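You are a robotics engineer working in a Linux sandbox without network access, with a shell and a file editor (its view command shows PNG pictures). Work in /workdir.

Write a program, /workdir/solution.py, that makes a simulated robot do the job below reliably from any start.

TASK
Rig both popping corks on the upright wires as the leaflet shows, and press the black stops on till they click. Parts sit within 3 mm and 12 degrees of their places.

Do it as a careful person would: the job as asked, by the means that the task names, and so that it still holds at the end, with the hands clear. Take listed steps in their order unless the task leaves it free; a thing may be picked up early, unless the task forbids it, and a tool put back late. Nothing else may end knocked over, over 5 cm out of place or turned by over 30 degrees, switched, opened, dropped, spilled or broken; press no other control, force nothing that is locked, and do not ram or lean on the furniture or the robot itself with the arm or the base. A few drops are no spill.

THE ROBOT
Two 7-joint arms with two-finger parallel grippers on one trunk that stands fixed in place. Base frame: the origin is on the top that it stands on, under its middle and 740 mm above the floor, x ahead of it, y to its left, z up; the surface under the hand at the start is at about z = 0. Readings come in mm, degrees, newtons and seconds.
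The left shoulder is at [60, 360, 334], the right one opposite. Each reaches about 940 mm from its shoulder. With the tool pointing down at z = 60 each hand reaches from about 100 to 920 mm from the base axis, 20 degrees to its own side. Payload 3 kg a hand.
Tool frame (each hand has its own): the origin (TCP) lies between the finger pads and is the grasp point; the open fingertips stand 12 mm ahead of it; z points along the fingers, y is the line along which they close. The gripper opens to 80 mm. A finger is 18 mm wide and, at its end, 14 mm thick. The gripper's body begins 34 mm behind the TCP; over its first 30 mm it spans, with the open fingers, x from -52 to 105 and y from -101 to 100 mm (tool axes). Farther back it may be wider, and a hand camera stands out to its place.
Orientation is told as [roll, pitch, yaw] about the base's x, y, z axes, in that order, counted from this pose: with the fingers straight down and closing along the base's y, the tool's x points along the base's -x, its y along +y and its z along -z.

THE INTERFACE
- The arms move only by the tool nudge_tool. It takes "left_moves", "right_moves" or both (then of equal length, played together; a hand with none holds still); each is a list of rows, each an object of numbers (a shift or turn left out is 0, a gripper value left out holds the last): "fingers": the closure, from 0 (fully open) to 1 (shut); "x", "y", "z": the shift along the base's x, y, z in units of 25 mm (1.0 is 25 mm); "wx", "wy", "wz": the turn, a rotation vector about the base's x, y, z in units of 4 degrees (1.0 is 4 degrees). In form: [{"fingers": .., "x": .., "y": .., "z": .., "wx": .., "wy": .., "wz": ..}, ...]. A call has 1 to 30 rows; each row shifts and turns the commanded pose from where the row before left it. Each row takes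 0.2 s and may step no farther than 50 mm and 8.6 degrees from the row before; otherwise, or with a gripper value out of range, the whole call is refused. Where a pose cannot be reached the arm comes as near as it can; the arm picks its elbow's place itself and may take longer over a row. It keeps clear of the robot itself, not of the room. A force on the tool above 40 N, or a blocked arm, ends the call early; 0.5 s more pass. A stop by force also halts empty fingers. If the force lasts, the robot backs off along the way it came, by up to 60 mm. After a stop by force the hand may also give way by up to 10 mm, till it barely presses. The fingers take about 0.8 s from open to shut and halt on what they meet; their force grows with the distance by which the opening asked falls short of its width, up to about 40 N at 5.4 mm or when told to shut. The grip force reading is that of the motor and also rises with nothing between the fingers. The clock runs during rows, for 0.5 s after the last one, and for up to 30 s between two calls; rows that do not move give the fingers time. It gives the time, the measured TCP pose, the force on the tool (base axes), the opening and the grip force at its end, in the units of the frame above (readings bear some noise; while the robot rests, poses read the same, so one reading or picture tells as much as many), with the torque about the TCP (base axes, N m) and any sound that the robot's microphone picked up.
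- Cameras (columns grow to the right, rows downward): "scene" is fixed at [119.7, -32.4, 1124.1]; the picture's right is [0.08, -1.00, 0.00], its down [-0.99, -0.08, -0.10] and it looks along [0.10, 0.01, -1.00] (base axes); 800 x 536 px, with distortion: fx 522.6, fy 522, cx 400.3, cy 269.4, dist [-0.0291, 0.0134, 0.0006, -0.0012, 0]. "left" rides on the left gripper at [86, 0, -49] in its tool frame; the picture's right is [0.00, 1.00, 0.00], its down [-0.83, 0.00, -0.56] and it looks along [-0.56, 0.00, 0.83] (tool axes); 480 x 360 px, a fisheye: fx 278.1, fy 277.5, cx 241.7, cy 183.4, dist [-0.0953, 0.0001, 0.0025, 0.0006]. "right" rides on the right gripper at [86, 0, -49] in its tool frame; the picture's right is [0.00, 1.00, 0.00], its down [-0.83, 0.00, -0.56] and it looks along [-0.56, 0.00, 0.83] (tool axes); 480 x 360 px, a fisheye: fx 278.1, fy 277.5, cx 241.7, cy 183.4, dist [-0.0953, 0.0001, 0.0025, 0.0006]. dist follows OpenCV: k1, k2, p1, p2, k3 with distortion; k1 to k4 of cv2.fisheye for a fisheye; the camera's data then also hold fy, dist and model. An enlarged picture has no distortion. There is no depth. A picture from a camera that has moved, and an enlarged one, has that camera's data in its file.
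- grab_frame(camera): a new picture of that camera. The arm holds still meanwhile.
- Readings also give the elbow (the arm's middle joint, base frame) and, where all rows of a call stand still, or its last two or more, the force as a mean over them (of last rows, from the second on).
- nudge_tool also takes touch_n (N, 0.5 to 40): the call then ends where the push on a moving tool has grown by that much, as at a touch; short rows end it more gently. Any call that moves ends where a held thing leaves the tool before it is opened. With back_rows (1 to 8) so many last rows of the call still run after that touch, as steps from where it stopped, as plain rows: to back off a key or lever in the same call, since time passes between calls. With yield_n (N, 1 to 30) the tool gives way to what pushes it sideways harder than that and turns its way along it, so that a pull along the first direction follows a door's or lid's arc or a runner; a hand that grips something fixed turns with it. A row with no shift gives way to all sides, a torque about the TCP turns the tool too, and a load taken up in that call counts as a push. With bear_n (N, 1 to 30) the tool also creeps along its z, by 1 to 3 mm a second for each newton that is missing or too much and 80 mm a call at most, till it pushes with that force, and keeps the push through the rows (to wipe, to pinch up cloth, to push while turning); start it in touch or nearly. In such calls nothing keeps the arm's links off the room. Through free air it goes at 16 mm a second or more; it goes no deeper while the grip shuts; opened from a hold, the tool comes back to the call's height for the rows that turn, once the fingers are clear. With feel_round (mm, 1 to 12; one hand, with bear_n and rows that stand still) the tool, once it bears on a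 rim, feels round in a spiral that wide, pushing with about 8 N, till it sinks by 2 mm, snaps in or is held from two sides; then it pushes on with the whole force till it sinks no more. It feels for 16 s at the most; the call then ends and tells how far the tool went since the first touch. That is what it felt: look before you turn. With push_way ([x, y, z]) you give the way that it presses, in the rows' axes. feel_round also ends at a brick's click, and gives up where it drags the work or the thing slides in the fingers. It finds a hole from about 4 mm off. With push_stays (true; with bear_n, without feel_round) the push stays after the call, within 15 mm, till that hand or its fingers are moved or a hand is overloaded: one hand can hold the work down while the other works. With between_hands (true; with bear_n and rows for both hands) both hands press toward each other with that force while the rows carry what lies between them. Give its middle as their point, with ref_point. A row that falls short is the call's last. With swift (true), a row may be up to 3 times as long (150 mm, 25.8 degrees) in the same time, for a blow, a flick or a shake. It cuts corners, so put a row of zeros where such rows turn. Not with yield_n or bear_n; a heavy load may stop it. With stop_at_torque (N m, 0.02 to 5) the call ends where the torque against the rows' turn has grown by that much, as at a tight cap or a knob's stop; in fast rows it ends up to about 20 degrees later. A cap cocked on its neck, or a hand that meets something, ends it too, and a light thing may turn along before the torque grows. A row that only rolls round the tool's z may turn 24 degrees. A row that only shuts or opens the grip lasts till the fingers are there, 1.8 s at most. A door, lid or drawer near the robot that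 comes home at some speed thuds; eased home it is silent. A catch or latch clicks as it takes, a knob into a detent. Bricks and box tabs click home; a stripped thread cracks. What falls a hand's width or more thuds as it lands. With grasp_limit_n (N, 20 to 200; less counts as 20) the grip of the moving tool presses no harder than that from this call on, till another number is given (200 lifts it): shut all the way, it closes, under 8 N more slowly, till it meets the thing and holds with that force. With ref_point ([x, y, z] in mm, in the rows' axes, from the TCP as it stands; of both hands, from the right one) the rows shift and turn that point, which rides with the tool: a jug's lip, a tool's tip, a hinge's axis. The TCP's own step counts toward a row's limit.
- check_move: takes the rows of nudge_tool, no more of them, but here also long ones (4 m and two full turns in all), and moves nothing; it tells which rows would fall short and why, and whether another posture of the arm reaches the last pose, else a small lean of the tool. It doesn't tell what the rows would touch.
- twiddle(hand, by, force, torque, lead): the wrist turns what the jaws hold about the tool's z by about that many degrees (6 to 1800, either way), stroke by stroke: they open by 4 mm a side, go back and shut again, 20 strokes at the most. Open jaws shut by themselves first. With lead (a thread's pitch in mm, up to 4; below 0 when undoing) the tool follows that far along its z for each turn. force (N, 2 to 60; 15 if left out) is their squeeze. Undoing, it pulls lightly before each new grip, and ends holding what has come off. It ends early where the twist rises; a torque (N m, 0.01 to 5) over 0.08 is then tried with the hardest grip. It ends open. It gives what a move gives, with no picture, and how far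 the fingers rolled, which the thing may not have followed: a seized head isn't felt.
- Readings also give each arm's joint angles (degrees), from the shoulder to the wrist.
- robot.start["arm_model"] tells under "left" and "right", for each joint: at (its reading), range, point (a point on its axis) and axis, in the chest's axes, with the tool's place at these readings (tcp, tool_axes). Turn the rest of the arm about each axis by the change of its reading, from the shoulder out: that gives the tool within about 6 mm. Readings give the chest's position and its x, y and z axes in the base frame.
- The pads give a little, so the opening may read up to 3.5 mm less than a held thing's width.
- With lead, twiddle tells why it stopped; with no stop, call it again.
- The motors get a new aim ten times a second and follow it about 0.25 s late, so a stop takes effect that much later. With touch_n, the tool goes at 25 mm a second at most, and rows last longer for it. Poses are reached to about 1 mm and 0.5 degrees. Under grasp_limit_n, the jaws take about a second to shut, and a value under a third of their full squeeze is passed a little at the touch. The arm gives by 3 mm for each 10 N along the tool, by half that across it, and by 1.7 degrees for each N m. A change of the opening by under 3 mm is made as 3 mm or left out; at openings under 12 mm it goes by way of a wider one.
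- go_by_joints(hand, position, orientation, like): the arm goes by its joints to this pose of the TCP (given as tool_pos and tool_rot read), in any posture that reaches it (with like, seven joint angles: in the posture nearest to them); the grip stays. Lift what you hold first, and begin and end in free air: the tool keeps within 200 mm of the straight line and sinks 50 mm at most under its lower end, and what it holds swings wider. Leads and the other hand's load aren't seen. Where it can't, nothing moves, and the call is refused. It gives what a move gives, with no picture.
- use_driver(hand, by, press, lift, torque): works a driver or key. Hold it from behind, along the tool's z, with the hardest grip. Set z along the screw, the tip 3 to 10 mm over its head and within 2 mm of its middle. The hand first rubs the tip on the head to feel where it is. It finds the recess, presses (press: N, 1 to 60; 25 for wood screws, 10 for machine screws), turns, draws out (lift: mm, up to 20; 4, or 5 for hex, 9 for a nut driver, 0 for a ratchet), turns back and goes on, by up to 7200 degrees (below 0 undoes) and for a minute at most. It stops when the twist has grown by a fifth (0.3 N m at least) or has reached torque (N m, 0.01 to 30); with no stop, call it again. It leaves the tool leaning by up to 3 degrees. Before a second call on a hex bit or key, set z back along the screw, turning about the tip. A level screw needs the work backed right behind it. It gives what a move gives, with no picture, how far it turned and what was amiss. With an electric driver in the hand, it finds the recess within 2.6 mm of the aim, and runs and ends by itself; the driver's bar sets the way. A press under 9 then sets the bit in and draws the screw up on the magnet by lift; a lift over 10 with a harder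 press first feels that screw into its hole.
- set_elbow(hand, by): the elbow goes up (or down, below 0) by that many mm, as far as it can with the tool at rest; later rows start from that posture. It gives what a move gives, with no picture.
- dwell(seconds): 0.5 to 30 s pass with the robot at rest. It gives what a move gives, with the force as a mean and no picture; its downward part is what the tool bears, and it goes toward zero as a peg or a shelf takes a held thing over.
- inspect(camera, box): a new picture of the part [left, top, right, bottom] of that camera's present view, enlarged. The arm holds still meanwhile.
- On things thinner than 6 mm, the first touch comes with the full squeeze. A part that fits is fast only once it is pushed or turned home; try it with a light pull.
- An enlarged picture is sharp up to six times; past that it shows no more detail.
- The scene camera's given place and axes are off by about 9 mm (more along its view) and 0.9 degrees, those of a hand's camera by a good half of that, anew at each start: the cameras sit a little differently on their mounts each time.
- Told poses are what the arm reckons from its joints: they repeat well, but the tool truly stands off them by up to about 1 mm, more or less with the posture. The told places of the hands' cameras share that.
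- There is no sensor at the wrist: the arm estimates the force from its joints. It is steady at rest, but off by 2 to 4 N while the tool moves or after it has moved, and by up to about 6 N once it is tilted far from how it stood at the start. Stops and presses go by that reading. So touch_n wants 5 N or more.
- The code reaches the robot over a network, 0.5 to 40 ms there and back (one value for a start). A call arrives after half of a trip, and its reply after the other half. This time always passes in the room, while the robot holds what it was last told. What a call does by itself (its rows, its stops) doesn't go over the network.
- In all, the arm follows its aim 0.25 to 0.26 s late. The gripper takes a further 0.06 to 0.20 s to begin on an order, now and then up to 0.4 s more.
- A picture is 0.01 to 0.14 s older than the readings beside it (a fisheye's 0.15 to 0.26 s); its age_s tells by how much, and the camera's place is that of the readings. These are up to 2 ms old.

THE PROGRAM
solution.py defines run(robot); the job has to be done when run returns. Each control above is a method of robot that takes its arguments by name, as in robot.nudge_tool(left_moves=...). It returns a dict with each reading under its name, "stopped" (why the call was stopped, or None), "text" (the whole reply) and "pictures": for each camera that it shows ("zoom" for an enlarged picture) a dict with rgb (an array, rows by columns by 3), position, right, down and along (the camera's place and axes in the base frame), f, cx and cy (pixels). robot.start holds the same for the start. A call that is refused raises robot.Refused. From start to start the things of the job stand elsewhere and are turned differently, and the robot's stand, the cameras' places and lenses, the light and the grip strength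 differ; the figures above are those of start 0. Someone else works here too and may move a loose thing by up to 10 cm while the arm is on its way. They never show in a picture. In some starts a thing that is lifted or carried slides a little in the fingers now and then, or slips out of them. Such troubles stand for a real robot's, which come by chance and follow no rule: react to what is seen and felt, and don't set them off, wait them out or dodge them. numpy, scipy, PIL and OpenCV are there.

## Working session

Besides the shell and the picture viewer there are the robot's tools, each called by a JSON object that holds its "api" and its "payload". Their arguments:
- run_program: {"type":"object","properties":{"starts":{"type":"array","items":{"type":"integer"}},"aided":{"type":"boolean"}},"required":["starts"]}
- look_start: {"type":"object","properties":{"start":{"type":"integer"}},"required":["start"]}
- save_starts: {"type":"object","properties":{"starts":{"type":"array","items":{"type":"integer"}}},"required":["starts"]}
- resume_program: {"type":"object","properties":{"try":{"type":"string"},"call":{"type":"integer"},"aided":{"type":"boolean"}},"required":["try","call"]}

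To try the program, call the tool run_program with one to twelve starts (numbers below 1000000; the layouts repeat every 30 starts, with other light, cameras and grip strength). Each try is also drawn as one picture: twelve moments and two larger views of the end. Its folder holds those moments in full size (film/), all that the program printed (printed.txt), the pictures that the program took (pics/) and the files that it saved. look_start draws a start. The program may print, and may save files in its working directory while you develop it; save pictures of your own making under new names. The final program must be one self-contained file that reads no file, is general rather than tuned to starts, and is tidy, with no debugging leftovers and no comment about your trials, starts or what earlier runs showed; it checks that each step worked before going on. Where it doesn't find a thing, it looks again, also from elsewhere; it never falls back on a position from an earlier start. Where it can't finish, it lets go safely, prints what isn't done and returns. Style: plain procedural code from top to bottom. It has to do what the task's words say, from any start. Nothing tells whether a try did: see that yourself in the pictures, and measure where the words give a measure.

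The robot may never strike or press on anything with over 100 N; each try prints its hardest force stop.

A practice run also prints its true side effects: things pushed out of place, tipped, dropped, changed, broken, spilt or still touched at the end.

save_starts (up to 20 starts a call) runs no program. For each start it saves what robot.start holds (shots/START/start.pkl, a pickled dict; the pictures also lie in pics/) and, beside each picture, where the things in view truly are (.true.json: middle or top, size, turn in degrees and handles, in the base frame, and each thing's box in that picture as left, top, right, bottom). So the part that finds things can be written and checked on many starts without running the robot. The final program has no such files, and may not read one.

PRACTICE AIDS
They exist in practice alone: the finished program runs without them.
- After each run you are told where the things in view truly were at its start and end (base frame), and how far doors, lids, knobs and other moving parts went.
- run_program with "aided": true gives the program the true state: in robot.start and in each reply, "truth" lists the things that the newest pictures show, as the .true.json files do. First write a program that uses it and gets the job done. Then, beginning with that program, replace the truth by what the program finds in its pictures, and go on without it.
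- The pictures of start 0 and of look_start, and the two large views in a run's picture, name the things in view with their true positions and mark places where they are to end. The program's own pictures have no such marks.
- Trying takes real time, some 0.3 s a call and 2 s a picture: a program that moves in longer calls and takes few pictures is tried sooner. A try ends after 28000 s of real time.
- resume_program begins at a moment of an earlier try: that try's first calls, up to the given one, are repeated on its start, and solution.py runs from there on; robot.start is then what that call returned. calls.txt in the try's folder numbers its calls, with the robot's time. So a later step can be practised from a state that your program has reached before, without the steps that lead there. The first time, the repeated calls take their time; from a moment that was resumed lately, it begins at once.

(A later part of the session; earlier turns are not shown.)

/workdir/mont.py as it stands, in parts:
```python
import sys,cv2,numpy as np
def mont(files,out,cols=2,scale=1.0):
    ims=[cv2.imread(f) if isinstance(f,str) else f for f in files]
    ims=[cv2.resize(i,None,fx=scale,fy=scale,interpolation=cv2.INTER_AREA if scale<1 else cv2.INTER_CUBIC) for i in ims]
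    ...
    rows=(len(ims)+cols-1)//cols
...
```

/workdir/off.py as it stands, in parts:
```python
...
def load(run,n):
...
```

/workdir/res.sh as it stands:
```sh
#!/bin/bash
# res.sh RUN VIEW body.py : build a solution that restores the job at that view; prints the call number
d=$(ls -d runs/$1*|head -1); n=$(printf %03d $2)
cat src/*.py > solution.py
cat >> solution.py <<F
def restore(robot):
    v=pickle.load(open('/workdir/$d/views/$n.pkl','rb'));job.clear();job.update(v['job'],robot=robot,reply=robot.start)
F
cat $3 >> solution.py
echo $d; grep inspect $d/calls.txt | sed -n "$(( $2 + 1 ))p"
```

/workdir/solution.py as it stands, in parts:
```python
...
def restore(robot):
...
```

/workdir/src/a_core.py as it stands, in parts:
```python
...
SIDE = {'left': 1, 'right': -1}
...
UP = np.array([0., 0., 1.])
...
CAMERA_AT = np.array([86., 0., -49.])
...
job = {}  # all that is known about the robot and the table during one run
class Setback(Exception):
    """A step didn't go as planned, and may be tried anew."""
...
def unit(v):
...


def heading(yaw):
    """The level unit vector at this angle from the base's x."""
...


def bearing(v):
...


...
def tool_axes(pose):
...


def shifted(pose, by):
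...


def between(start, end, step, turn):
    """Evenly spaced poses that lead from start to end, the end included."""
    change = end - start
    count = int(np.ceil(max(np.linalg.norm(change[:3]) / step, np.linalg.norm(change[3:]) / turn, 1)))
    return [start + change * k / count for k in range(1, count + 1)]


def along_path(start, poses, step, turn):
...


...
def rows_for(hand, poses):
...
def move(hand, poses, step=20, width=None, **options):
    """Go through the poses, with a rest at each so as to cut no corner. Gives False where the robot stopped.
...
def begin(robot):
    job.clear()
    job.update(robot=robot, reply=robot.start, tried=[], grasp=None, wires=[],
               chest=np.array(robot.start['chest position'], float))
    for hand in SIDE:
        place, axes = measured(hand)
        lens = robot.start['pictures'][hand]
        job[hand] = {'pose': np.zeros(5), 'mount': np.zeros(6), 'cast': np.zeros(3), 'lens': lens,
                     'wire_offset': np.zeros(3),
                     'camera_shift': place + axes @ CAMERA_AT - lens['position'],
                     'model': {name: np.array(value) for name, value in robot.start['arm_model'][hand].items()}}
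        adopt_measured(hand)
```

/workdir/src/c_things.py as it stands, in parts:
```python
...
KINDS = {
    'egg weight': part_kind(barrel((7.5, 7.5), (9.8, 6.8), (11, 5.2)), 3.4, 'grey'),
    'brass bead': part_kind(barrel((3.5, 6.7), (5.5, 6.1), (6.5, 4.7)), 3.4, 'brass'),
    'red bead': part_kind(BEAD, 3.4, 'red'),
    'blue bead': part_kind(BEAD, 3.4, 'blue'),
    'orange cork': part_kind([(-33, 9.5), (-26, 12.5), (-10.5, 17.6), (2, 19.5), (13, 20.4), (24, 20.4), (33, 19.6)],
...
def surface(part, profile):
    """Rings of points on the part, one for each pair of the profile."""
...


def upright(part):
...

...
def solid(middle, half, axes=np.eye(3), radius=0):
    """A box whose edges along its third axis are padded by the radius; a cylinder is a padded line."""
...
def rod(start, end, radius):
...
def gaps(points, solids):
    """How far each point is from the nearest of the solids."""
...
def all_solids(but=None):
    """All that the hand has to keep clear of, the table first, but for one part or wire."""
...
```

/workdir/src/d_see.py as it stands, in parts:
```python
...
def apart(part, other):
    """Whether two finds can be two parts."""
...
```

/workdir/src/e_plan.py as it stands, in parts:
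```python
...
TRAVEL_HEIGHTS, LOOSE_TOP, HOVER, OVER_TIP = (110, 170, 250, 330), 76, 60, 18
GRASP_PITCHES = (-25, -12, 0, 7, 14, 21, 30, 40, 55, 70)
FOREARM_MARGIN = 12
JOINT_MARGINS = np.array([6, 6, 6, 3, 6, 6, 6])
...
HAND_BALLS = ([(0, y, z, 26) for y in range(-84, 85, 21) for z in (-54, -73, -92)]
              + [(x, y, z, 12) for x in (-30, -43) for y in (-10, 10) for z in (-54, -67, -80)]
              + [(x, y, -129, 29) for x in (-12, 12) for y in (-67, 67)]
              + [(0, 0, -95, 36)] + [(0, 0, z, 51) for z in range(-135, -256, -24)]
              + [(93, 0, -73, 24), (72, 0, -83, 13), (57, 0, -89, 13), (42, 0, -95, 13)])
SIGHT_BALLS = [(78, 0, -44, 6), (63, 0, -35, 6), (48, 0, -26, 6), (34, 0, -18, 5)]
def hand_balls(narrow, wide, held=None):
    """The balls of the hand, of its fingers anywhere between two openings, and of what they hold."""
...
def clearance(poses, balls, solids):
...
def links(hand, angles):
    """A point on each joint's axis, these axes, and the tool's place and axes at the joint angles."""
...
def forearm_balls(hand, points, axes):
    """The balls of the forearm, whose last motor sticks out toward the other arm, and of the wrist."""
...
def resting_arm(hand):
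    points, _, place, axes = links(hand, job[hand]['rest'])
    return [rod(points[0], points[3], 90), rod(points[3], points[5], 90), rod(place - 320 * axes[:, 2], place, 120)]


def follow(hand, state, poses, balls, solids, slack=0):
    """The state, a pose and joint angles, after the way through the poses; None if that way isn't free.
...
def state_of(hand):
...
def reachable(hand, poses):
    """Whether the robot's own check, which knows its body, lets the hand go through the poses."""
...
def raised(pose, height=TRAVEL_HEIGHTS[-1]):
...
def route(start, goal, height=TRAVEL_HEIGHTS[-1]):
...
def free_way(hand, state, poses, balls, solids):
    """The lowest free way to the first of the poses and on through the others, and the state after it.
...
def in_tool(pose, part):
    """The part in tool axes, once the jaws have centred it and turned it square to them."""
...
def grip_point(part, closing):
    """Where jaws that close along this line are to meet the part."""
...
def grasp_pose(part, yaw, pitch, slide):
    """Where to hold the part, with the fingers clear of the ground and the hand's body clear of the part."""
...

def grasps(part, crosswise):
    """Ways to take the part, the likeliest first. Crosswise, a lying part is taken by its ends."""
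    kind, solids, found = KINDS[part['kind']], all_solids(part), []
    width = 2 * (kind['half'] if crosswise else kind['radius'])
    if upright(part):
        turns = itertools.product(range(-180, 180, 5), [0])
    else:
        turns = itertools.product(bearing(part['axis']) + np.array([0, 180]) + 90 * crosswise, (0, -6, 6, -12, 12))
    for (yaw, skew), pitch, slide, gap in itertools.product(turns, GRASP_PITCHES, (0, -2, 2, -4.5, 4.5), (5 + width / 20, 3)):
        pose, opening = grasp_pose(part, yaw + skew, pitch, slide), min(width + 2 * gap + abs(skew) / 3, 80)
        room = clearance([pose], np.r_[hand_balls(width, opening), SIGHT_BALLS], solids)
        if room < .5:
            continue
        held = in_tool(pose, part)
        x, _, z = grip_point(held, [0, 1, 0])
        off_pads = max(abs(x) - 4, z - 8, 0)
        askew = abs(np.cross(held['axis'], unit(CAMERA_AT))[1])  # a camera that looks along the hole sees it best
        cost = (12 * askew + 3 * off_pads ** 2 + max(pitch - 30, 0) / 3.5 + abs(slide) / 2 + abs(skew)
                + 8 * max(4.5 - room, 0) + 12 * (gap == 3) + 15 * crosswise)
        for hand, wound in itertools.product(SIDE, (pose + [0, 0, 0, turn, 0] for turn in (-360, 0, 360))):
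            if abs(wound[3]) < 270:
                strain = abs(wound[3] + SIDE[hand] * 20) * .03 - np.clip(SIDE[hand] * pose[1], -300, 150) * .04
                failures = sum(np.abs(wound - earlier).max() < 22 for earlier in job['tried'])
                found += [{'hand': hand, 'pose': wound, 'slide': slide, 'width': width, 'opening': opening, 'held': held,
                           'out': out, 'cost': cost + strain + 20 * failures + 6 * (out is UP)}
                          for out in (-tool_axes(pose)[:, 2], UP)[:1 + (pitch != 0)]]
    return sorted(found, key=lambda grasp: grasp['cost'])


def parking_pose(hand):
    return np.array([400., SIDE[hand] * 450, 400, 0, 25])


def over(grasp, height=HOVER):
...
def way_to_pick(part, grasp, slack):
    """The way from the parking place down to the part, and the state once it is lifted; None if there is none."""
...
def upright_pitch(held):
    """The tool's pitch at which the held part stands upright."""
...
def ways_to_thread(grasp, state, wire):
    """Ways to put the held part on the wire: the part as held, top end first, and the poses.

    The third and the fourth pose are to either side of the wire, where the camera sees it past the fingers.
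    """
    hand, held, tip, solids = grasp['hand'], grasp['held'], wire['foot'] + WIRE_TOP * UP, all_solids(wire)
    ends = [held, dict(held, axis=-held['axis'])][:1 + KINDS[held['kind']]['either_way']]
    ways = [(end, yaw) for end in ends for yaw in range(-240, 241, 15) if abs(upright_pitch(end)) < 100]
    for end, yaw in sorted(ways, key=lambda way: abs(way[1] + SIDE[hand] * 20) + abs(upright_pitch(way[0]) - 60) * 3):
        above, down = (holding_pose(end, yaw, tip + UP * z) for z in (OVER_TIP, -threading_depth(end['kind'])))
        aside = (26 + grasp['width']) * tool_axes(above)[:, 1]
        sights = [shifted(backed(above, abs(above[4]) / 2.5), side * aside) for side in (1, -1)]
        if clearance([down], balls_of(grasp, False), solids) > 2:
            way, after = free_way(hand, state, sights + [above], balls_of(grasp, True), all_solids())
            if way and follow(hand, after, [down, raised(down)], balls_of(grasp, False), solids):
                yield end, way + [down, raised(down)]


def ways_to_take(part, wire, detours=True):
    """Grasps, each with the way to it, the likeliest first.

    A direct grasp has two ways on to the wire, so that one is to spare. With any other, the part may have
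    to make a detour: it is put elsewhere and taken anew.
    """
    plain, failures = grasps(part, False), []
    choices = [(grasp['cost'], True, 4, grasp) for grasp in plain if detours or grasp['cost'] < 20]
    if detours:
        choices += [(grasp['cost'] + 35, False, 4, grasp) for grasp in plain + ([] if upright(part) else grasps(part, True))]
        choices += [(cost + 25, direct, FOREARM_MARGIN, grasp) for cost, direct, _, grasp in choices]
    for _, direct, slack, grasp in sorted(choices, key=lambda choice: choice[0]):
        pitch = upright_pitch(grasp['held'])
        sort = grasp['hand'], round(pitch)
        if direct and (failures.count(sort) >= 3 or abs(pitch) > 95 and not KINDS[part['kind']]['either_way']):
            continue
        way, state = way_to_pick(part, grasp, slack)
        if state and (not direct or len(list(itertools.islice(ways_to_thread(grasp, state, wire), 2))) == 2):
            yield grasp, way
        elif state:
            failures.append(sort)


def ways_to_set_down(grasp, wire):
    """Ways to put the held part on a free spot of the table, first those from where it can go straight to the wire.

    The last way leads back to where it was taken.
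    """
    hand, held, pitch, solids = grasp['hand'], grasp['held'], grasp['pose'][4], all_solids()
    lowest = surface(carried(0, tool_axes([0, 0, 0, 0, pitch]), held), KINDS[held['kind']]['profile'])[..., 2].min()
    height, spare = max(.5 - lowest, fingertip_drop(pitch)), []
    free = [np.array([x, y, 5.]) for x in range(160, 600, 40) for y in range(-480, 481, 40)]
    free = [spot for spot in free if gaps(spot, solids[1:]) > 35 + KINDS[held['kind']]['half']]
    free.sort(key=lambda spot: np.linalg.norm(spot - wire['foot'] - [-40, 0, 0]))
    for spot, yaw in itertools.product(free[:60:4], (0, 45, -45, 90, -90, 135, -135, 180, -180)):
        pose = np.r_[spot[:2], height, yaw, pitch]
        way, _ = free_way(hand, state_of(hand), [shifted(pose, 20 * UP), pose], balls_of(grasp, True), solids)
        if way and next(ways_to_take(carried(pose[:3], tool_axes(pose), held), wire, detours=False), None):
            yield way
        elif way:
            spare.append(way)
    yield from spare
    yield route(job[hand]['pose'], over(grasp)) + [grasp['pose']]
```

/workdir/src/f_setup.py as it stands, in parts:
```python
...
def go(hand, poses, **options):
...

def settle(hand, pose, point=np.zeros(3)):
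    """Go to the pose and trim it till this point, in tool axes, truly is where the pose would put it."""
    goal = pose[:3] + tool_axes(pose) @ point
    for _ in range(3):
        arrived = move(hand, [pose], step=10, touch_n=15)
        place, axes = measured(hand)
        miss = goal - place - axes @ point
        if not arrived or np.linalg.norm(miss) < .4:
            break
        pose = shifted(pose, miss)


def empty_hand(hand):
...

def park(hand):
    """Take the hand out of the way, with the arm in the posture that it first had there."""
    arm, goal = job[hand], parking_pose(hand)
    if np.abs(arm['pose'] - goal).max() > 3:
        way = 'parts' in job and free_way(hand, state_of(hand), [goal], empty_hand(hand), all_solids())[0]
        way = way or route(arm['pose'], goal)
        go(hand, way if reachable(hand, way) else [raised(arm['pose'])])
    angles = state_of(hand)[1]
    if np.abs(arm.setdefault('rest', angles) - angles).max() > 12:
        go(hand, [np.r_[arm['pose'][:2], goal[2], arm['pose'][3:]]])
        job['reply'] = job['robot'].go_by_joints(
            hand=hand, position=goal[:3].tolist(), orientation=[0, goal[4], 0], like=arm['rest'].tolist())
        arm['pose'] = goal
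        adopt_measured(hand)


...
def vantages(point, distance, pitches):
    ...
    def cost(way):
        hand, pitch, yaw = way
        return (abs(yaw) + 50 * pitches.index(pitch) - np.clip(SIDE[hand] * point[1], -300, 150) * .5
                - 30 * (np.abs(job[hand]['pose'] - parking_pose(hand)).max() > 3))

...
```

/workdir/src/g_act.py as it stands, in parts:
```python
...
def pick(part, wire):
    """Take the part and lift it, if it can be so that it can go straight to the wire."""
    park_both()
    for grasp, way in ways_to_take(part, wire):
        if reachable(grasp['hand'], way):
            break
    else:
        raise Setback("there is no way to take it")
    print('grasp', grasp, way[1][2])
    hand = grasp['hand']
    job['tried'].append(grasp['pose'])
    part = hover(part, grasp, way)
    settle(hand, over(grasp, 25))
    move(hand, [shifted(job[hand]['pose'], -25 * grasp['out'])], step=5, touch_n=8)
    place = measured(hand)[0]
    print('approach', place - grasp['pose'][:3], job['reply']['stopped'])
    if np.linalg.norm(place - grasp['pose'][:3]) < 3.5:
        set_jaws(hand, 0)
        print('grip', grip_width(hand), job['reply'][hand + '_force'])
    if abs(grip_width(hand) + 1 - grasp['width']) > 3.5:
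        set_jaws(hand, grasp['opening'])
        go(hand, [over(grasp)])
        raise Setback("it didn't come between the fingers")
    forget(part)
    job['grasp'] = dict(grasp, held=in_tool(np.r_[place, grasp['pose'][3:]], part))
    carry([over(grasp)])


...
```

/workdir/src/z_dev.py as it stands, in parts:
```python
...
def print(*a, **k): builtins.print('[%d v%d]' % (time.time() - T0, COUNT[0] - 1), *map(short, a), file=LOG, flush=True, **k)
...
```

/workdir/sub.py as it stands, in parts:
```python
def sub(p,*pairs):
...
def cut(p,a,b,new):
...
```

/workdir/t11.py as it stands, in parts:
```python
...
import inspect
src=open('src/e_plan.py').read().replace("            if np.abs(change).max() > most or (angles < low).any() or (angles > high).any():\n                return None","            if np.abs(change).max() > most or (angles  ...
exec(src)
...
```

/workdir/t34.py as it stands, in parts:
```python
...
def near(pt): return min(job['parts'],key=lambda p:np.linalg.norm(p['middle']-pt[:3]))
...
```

```bash
cd /workdir; cat > body.py <<'EOF'
import re
def run(robot):
    restore(robot); hand='left'
    def chk(way):
        t=robot.check_move(**{hand+'_moves':rows_for(hand,along_path(job[hand]['pose'],way,300,40))})['text']
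        m=re.findall(r'row \d+: ([^;]*); short by ([\d.]+)',t)
        return (m[-1][0].split()[-1]+m[-1][1][:-2]) if m else 'OK' if 'would fall' not in t else '?'
    def info():
        p,ax,place,fr=links(hand,state_of(hand)[1]);q,bx,_,_=links('right',state_of('right')[1])
        fb=forearm_balls(hand,p,ax);hb=np.array(HAND_BALLS,float);hb=np.c_[place+hb[:,:3]@fr.T,hb[:,3]]
        S=resting_arm('right')+[rod([60,-360,70],[60,-360,334],68),rod([60,-490,325],[60,-230,325],75)]
        print(state_of(hand),p[3:],q[[0,3,5]])
        for s in S: print((gaps(fb[:,:3],[s])-fb[:,3]).round(),(gaps(hb[:,:3],[s])-hb[:,3]).min())
    info()
    P=job[hand]['pose']
    for d in np.r_[np.eye(5),-np.eye(5)]: print(d,[chk([P+d*s*[1,1,1,.3,.3]]) for s in (5,15,40)])
    print('back down',chk([job['grasp']['pose']]))
    for park_at in ([400,-450,500,0,25],[300,-600,400,-30,25],[500,-450,400,0,25]):
        print(move('right',[np.array(park_at,float)]),state_of('right')[1],[chk([shifted(P,s*UP)]) for s in (5,15,40,191)])
EOF
./res.sh 023_start44 101 body.py
```

```text
runs/023_start44
439 616.9 s inspect
```

{"api": "resume_program", "payload": {"try": "023_start44", "call": 439}}

```text
start 44: the program ran to its end; ended at 624 s after 46 calls; force stops 0; side effects: pc stop1 is still touched; picture: runs/025_start44/film.png
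truly, at the start (base frame, mm): egg weight middle [474.0, -91.0, 11.0], turned -4.0 degrees; brass bead middle [226.0, -121.0, 7.0], turned 129.0 degrees; orange popping cork middle [338.0, -383.0, 43.0], turned -32.0 degrees; red bead middle [207.0, -179.0, 7.0], turned -81.0 degrees; egg weight middle [258.0, 185.0, 11.0], turned 172.0 degrees; brass bead middle [522.0, -188.0, 7.0], turned -154.0 degrees; green popping cork middle [433.0, 130.0, 43.0], turned 145.0 degrees; blue bead middle [149.0, 33.0, 7.0], turned -109.0 degrees; line stop middle [217.0, -278.0, 7.0], turned 59.0 degrees; line stop middle [306.0, -117.0, 7.0], turned -114.0 degrees; bead peg board middle [416.0, -374.0, 9.0], turned -104.0 degrees; cork leaflet middle [653.0, -124.0, 133.0], turned -90.0 degrees
truly, at the end (base frame, mm): egg weight middle [390.0, -160.0, 61.0], turned -8.0 degrees; brass bead middle [391.0, -60.0, 79.0], turned 123.0 degrees; orange popping cork middle [390.0, -60.0, 118.0], turned -36.0 degrees; red bead middle [391.0, -60.0, 158.0], turned -90.0 degrees; egg weight middle [390.0, -60.0, 61.0], turned 178.0 degrees; brass bead middle [390.0, -160.0, 79.0], turned 72.0 degrees; green popping cork middle [390.0, -161.0, 118.0], turned 155.0 degrees; blue bead middle [390.0, -160.0, 158.0], turned -103.0 degrees; line stop middle [217.0, -278.0, 7.0], turned 59.0 degrees; line stop middle [281.0, -147.0, 51.0], turned 144.0 degrees; bead peg board middle [416.0, -374.0, 9.0], turned -104.0 degrees; cork peg board middle [403.0, 105.0, 9.0], turned -82.0 degrees; cork leaflet middle [653.0, -124.0, 133.0], turned -90.0 degrees
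```

```bash
cd /workdir; cut -c1-260 runs/025_start44/log.txt | grep -v REFUSED; python - <<'EOF'
exec(open('off.py').read())
v=load('023_start44',99);print(v['angles'])
v=load('023_start44',100);print(v['angles'],job['left']['pose'],job['right']['pose'])
v=load('023_start44',101);print(v['angles'],job['left']['pose'],job['right']['pose'])
g=job['grasp'];st=follow('left',(parking_pose('left'),job['left']['rest']),route(parking_pose('left'),over(g),250),np.zeros((1,4)),[solid([0,0,-5000],[1,1,1])],1000);print(st)
EOF
```

```text
[403 v-1] ([ 283.31 -147.05   62.17 -125.82   40.  ] [ 56.9  41.5  20.7 103.1 -44.7  74.6 -22.7]) [[ 181.42  120.12  519.66]
 [ 212.95 -182.47  271.29]
 [ 212.95 -182.47  271.29]
 [ 244.25 -197.29  137.14]] [[  59.9  -360.1   334.1 ]
 [  28.29 -353.73  659.14]
 [ 411.2  -433.6   623.78]]
[403 v-1] [319. 278. 237. 197. 161. 123.  97. 155. 115.  88. 117.  89.  85.] 52.35
[403 v-1] [335. 306. 285. 270. 267. 267. 273. 279. 280. 286. 293. 300. 279.] 261.87
[403 v-1] [418. 368. 321. 279. 247. 219. 200. 281. 254. 236. 286. 268. 197.] 191.96
[403 v-1] [381. 326. 274. 225. 184. 144. 104. 177. 134.  89. 135.  86.  74.] 31.50
[403 v-1] [298. 244. 193. 144. 102.  62.  37. 100.  54.  17.  62.  17.  30.] 17.65
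[403 v-1] [1. 0. 0. 0. 0.] (OK OK OK)
[403 v-1] [0. 1. 0. 0. 0.] (OK OK OK)
[404 v-1] [0. 0. 1. 0. 0.] (OK OK OK)
[404 v-1] [0. 0. 0. 1. 0.] (OK OK OK)
[404 v-1] [0. 0. 0. 0. 1.] (OK OK OK)
[404 v-1] [-1. -0. -0. -0. -0.] (OK OK OK)
[404 v-1] [-0. -1. -0. -0. -0.] (OK OK OK)
[405 v-1] [-0. -0. -1. -0. -0.] (OK OK OK)
[405 v-1] [-0. -0. -0. -1. -0.] (OK OK OK)
[405 v-1] [-0. -0. -0. -0. -1.] (OK OK OK)
[405 v-1] back down OK
[407 v-1] True [-11.5 -19.7   0.  112.4  -5.2 111.9 -12.3] (OK OK OK arm116)
[410 v-1] True [-24.8 -23.3 -14.5 129.4  -8.7  98.5  -6.3] (OK OK arm9 arm161)
[412 v-1] True [ -9.5  -3.   -0.1 109.5  -4.3  98.3  -9.3] (OK OK OK arm133)
{'left': [15.3, -23.1, -23.5, 128.0, -11.0, 98.4, -3.4], 'right': [16.7, -65.9, 38.8, 161.5, 37.4, 84.3, 28.2]}
{'left': [56.9, 41.8, 20.8, 102.5, -44.1, 75.1, -22.3], 'right': [-11.7, -20.3, -0.1, 127.6, -5.1, 97.4, -11.3]} [ 282.98 -147.     62.17 -125.     40.  ] [ 400. -450.  400.    0.   25.]
{'left': [56.9, 41.5, 20.7, 103.1, -44.7, 74.6, -22.7], 'right': [-11.7, -20.3, -0.1, 127.6, -5.1, 97.4, -11.3]} [ 283.31 -147.05   62.17 -125.82   40.  ] [ 400. -450.  400.    0.   25.]
(array([ 283.31, -147.05,   62.17, -125.82,   40.  ]), array([ 59.9 ,  40.91,  17.25, 102.78, -42.63,  73.81, -24.12]))
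```

```bash
cd /workdir; cp -r src src_023; cat sub.py; cat > /tmp/e2.py <<'EOF'
from sub import sub, cut
P='src/e_plan.py'
sub(P,
("GRASP_PITCHES = (-25, -12, 0, 7, 14, 21, 30, 40, 55, 70)\n",
 "GRASP_PITCHES = (-25, -12, 0, 7, 14, 21, 30, 40, 46, 50, 54, 70)\nGRASP_SKEWS = (0, 6, 12, 22, 33, 45, 57, 68, 78, 84, 90)\n"),
("""    points, _, place, axes = links(hand, job[hand]['rest'])
    return [rod(points[0], points[3], 90), rod(points[3], points[5], 90), rod(place - 320 * axes[:, 2], place, 120)]
""",
"""    \"\"\"The parked arm, with the margin by which the robot keeps the other one from it.\"\"\"
    points, joints, place, axes = links(hand, job[hand]['rest'])
    return [rod(points[0] * [1, 1, 0], points[0], 90), rod(points[0] - 130 * joints[1], points[0] + 130 * joints[1], 100),
            rod(points[0], points[3], 100), rod(points[3], points[5], 90), rod(place - 320 * axes[:, 2], place, 120)]
"""),
("""    ways = [(end, yaw) for end in ends for yaw in range(-240, 241, 15) if abs(upright_pitch(end)) < 100]
""","""    ways = [(end, yaw) for end in ends for yaw in range(-240, 241, 15) if grasp['square'] and abs(upright_pitch(end)) < 100]
"""),
("""    yield route(job[hand]['pose'], over(grasp)) + [grasp['pose']]
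""","""    yield [over(grasp), grasp['pose']] if near(job[hand]['pose'], over(grasp)) else route(job[hand]['pose'], over(grasp)) + [grasp['pose']]
"""),
)
cut(P,"def grasps(part, crosswise):","def parking_pose(hand):",'''def grasp_of(part, yaw, pitch, slide, tight, solids):
    """One way to take the part, with the room that it leaves and the cost of its flaws.

    Only a square grasp, across the part's axis, holds it so that it can be threaded.
    """
    kind, closing = KINDS[part['kind']], heading(yaw + 90)
    skew = np.degrees(np.arcsin(min(abs(part['axis'] @ closing), 1))) * (not upright(part))
    width = 2 * (kind['half'] if skew > 44.5 else kind['radius'])
    opening = min(np.ptp(surface(part, kind['profile']) @ closing) + (6 if tight else 10 + width / 10), 80)
    pose = grasp_pose(part, yaw, pitch, slide)
    room, held = clearance([pose], np.r_[hand_balls(width, opening), SIGHT_BALLS], solids), in_tool(pose, part)
    x, _, z = grip_point(held, [0, 1, 0])
    flaws = 3 * max(abs(x) - 4, z - 8, 0) ** 2 + abs(slide) / 2 + 8 * max(4.5 - room, 0) + 12 * tight + 1000 * (room < .5)
    across = abs(np.cross(held['axis'], unit(CAMERA_AT))[1])  # a camera that looks along the hole sees it best
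    return {'pose': pose, 'slide': slide, 'width': width, 'opening': opening, 'held': held, 'square': skew < 13, 'room': room,
            'flaws': flaws, 'cost': flaws + 12 * across + max(pitch - 30, 0) / 3.5 + min(skew, 105 - skew)}


def grasps(part):
    """The ways to take the part that leave room for the hand, for either hand and with the ways out of them."""
    solids, found = all_solids(part), []
    if upright(part):
        yaws = range(-180, 180, 5)
    else:
        yaws = bearing(part['axis']) + np.unique([(sign * skew + half) % 360 for skew in GRASP_SKEWS
                                                  for sign in (1, -1) for half in (0, 180)])
    for yaw, pitch in itertools.product(yaws, GRASP_PITCHES):
        grasp = grasp_of(part, (yaw + 180) % 360 - 180, pitch, 0, False, solids)
        if grasp['flaws'] > 1 and grasp['room'] > -5:
            grasp = min((grasp_of(part, grasp['pose'][3], pitch, slide, tight, solids)
                         for slide in (0, -2, 2, -4.5, 4.5) for tight in (False, True)), key=lambda other: other['cost'])
        for hand, turn in itertools.product(SIDE, (-360, 0, 360)):
            pose = grasp['pose'] + [0, 0, 0, turn, 0]
            if grasp['room'] >= .5 and abs(pose[3]) < 270:
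                strain = abs(pose[3] + SIDE[hand] * 20) * .03 - np.clip(SIDE[hand] * pose[1], -300, 150) * .04
                failures = sum(np.abs(pose - earlier).max() < 22 for earlier in job['tried'])
                found += [dict(grasp, hand=hand, pose=pose, out=out, cost=grasp['cost'] + strain + 20 * failures + 6 * (out is UP))
                          for out in (-tool_axes(pose)[:, 2], UP)[:1 + (pitch != 0)]]
    return found


''')
cut(P,"    plain, failures = grasps(part, False), []","def ways_to_set_down",'''    found, ways, offered, failures = grasps(part), {}, set(), []
    choices = [(grasp['cost'], True, 4, number) for number, grasp in enumerate(found)
               if grasp['square'] and (detours or grasp['cost'] < 20)]
    if detours:
        choices += [(grasp['cost'] + 35, False, 4, number) for number, grasp in enumerate(found)]
        choices += [(cost + 25, direct, FOREARM_MARGIN, number) for cost, direct, _, number in choices]
    for _, direct, slack, number in sorted(choices):
        grasp = found[number]
        pitch = upright_pitch(grasp['held'])
        sort = grasp['hand'], round(pitch)
        upside_down = abs(pitch) > 95 and not KINDS[part['kind']]['either_way']
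        if number in offered or direct and (upside_down or failures.count(sort) >= 3):
            continue
        if (number, slack) not in ways:
            ways[number, slack] = way_to_pick(part, grasp, slack)
        way, state = ways[number, slack]
        if state and (not direct or len(list(itertools.islice(ways_to_thread(grasp, state, wire), 2))) == 2):
            offered.add(number)
            yield grasp, way
        elif state:
            failures.append(sort)


''')
sub('src/a_core.py',
("""def between(start, end, step, turn):""", '''def near(pose, other):
    return np.abs(pose - other).max() < 3


def between(start, end, step, turn):'''),
("tried=[], grasp=None,", "tried=[], dead_ends=0, grasp=None,"))
cut('src/f_setup.py',"def park(hand):","    angles = state_of(hand)[1]",'''def ways_to_park(hand):
    """Free ways to the parking place, some with a step aside first, and last the plain ways up."""
    pose, goal = job[hand]['pose'], parking_pose(hand)
    if 'parts' in job:
        balls, solids = empty_hand(hand), all_solids()
        for step in [np.zeros(3)] + [length * heading(yaw) for length in (40, 90) for yaw in range(0, 360, 45)]:
            state = follow(hand, state_of(hand), [shifted(pose, step)], balls, solids)
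            way = state and free_way(hand, state, [goal], balls, solids)[0]
            if way:
                yield [state[0]] + way
    yield route(pose, goal)
    yield [raised(pose)]


def park(hand):
    """Take the hand out of the way, with the arm in the posture that it first had there."""
    arm, goal = job[hand], parking_pose(hand)
    if not near(arm['pose'], goal):
        go(hand, first_reachable(hand, ways_to_park(hand), f"the {hand} arm finds no way out"))
''')
sub('src/f_setup.py',
("""def settle(hand""", '''def first_reachable(hand, ways, complaint):
    for way in ways:
        if reachable(hand, way):
            return way
    raise Setback(complaint)


def settle(hand'''),
("(np.abs(job[hand]['pose'] - parking_pose(hand)).max() > 3))", "(not near(job[hand]['pose'], parking_pose(hand))))"))
sub('src/g_act.py',
("""        if reachable(grasp['hand'], way):
            break
    else:
        raise Setback("there is no way to take it")
""","""        if reachable(grasp['hand'], way + way[-2:0:-1]):
            break
    else:
        job['dead_ends'] += 1
        raise (Setback if job['dead_ends'] < 3 else Impasse)(f"there is no way to take the {part['kind']}")
"""))
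EOF
PYTHONPATH=. python /tmp/e2.py; cat > t31.py <<'EOF'
exec(open('off.py').read())
def test(part,wire,n=6):
    t=time.time()
    for g,w in itertools.islice(ways_to_take(part,wire),n):
        print('  %.0fs'%(time.time()-t),g['hand'],g['pose'],g['slide'],'open %.1f room %.1f cost %.1f'%(g['opening'],g['room'],g['cost']),g['square'],g['held']['middle'],bool(next(ways_to_thread(g,way_to_pick(part,g,12)[1],wire),None)))
    print('end %.0fs'%(time.time()-t))
v=load('023_start47',48)
for mid,w in (([183.67,398.97,6.49],0),([149.35,-267.94,6.49],1)):
    part={'kind':'brass bead','middle':np.array(mid),'axis':UP,'score':1}
    job['parts']=[p for p in job['parts'] if apart(p,part)]+[part];test(part,job['wires'][w])
v=load('023_start46',81)
part={'kind':'brass bead','middle':np.array([347.21,54.11,6.5]),'axis':unit(np.array([-.86,.51,-.02])),'score':1}
job['parts']=[p for p in job['parts'] if apart(p,part)]+[part];test(part,job['wires'][1])
v=load('023_start44',99)
part={'kind':'black stop','middle':np.array([305.08,-116.53,6.45]),'axis':unit(np.array([-.39,-.92,0])),'score':1}
job['parts']=[p for p in job['parts'] if apart(p,part)]+[part];test(part,job['wires'][0])
EOF
OMP_NUM_THREADS=1 timeout 550 python t31.py
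```

```text
def sub(p,*pairs):
    s=open(p).read()
    for a,b in pairs:
        assert a in s,(p,a)
        s=s.replace(a,b)
    open(p,'w').write(s)
def cut(p,a,b,new):
    s=open(p).read();i=s.index(a);j=s.index(b,i+1) if b else len(s)
    open(p,'w').write(s[:i]+new+s[j:])
  2s left [185.55 398.29  16.02 -20.    46.  ] 2 open 24.7 room 5.6 cost 9.0 True [-5.46  0.    8.06] True
  2s left [185.48 398.12  16.02 -25.    46.  ] 2 open 24.7 room 5.6 cost 9.1 True [-5.46 -0.    8.06] True
  2s left [185.6  398.45  16.02 -15.    46.  ] 2 open 24.7 room 5.6 cost 9.1 True [-5.46 -0.    8.06] True
  2s left [185.64 398.62  16.02 -10.    46.  ] 2 open 24.7 room 5.6 cost 9.3 True [-5.46  0.    8.06] True
  2s left [185.66 398.8   16.02  -5.    46.  ] 2 open 24.7 room 5.6 cost 9.4 True [-5.46 -0.    8.06] True
  2s left [185.67 398.97  16.02   0.    46.  ] 2 open 24.7 room 5.6 cost 9.6 True [-5.46  0.    8.06] True
end 2s
  4s left [ 149.35 -267.94   15.95  -95.    -25.  ] 0 open 24.7 room 6.2 cost 25.9 True [4.   0.   8.57] True
  4s left [ 149.35 -267.94   15.95 -100.    -25.  ] 0 open 24.7 room 6.2 cost 26.1 True [4.   0.   8.57] True
  5s left [ 149.35 -267.94   15.95 -105.    -25.  ] 0 open 24.7 room 6.2 cost 26.2 True [4.   0.   8.57] True
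  5s left [ 149.35 -267.94   15.95 -110.    -25.  ] 0 open 24.7 room 6.2 cost 26.4 True [4.   0.   8.57] True
  5s left [ 149.35 -267.94   15.95 -115.    -25.  ] 0 open 24.7 room 6.2 cost 26.5 True [4.   0.   8.57] True
  5s left [ 149.35 -267.94   15.95 -120.    -25.  ] 0 open 24.7 room 5.5 cost 26.7 True [4.   0.   8.57] True
end 5s
  0s left [ 342.71   53.93   14.31 -177.67    7.  ] 4.5 open 27.5 room 2.1 cost 64.6 False [ 3.52 -0.    8.3 ] False
  1s right [342.71  53.93  14.9    2.33 -12.  ] -4.5 open 27.5 room 1.8 cost 67.6 False [-2.65 -0.    9.15] False
  1s right [342.71  53.93  14.31 182.33   7.  ] 4.5 open 27.5 room 2.1 cost 69.0 False [ 3.52 -0.    8.3 ] False
  1s left [342.71  53.93  13.3    2.33   0.  ] -4.5 open 27.5 room 0.8 cost 70.6 False [-4.5 -0.   6.8] False
  1s left [ 342.71   53.93   14.31 -177.67    7.  ] 4.5 open 27.5 room 2.1 cost 70.6 False [ 3.52 -0.    8.3 ] False
  1s right [342.71  53.93  14.9    2.33 -12.  ] -4.5 open 27.5 room 1.8 cost 73.6 False [-2.65 -0.    9.15] False
end 1s
  2s right [ 305.08 -116.53   15.95  -28.97  -25.  ] 0 open 30.6 room 6.2 cost 18.9 False [4.02 0.   8.61] False
  2s left [ 305.08 -116.53   14.9   -22.97  -12.  ] 0 open 29.7 room 6.0 cost 20.0 False [1.76 0.   8.27] False
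  3s right [ 305.08 -116.53   15.95  -28.97  -25.  ] 0 open 30.6 room 6.2 cost 24.9 False [4.02 0.   8.61] False
  3s right [ 305.08 -116.53   15.95  -34.97  -25.  ] 0 open 31.2 room 6.2 cost 25.1 False [4.02 0.   8.61] False
  4s left [ 305.08 -116.53   14.9   -22.97  -12.  ] 0 open 29.7 room 6.0 cost 26.0 False [1.76 0.   8.27] False
  4s left [ 305.08 -116.53   14.9   -16.97  -12.  ] 0 open 30.6 room 6.0 cost 26.0 False [1.76 0.   8.27] False
end 4s
```

```bash
cd /workdir; cat src/*.py > solution.py; sed -n '/===== orange/,/===== green/p' runs/023_start45/log.txt | sed 's/  */ /g' | cut -c1-190; grep -h "wire [01]" runs/023*/log.txt | awk '{print $4}' | sort -n | awk '{printf "%s ",$1}'
```

```text
[346 v62] ===== orange cork
[350 v64] glance right {orange cork [480.56 -3.31 16.79] [-0.05 0.99 0.13] 1.02} {orange cork [483.53 -3.95 11.55] [ 0.08 1. -0.05] 0.86}
[371 v64] grasp {right [483.53 -3.95 15.71 -4.82 21. ] 0 66 80 {orange cork [-1.49 0. 3.88] [-0. 1. 0.] 0.86 True} [ 0.36 -0.03 0.93] 15.59} 110.00
[375 v65] hover {orange cork [479.69 -4.14 16.33] [-0.04 0.99 0.1 ] 0.95}
[379 v65] approach [-0.09 -0.76 -0.13] None
[381 v65] grip 68.50 (1.00 -0.50 -1.10)
[383 v65] way 15.00 0.00 110.00
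[394 v67] wire 0.89 [ -0.78 -0.54 192. ] [-0.73 -0.28 0. ]
[403 v67] lower [ 8.19 -32.15 208.77] True (0.90 0.50 0.10) None
[409 v67] lower [ 6.37 -32.28 208.82] True (0.50 0.60 -0.50) None
[416 v67] lower [ 8.29 -33.55 208.77] True (0.30 0.50 0.30) None
[425 v67] lower [ 7.87 -29.98 208.67] True (0.10 0.10 1.10) None
[433 v67] lower [ 9.49 -31.05 208.11] True (-0.80 0.60 0.20) None
[442 v67] lower [ 5.89 -33.25 208.27] True (0.80 0.10 0.10) None
[448 v67] lower [ 6.27 -31.28 208.57] True (0.70 0.60 0.50) None
[458 v67] lower [ 9.79 -33.85 207.95] True (0.90 0.40 1.20) None
[467 v67] lower [ 10.07 -30.27 207.85] True (0.60 -0.20 0.40) None
[468 v67] The orange cork: it didn't go onto the wire.
[514 v67] set down [200. 120. 20.77 180. 21. ] 250.00
[533 v67] let go None
[546 v69] glance left {orange cork [198.08 120.9 21.33] [-0. -1. 0.] 0.95 True} {orange cork [210.81 119.19 16.33] [ 0.1 -0.99 0.11] 1.08}
[552 v69] grasp {left [ 212.73 100.4 18.39 -264.16 -25. ] 0 40.80 54.88 {orange cork [-16.25 0. 9.85] [ 0.86 -0. -0.52] 1.08 True} [ 0.04 -0.42 0.91] 3.63} 170.00
[562 v70] hover {orange cork [209.9 120.54 16.66] [ 0.09 -0.99 0.14] 1.37}
[566 v70] approach [-0.26 -0.11 -0.12] None
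[568 v70] grip 39.50 (-1.80 0.90 2.80)
[571 v71] held [-16.05 10.29 123.06] still (1.60 [-16.01 10.07 123.58]) slid (1.60 [-15.9 10.07 123.72]) 
[572 v71] way 0.00 56.42 170.00
[598 v73] wire 0.14 [ -3.97 -1.43 192. ] [-0.31 0.04 0. ]
[599 v74] held [-16.01 10.07 123.58] still (1.46 [-15.85 10.03 123.35]) slid (1.48 [-15.68 9.91 123.31]) 
[611 v74] lower [ -0.58 0.03 127.35] False (-1.60 -1.20 2.20) None
[612 v74] let go None
[617 v75] sits orange cork 1.20 [ 2.88 -0.08 1.02]
[617 v75] ===== green cork
0.14 0.34 0.40 0.40 0.41 0.41 0.42 0.46 0.47 0.48 0.50 0.51 0.52 0.54 0.56 0.60 0.60 0.64 0.65 0.67 0.70 0.70 0.70 0.71 0.73 0.74 0.74 0.77 0.78 0.79 0.79 0.79 0.80 0.80 0.81 0.81 0.82 0.82 0.82 0.83 0.84 0.84 0.85 0.85 0.86 0.88 0.88 0.89 0.89 0.89 0.90 0.90 0.91 0.92 0.92 0.94 0.96 0.96 0.99 1.01 1.03 1.04 1.04 1.04 
```

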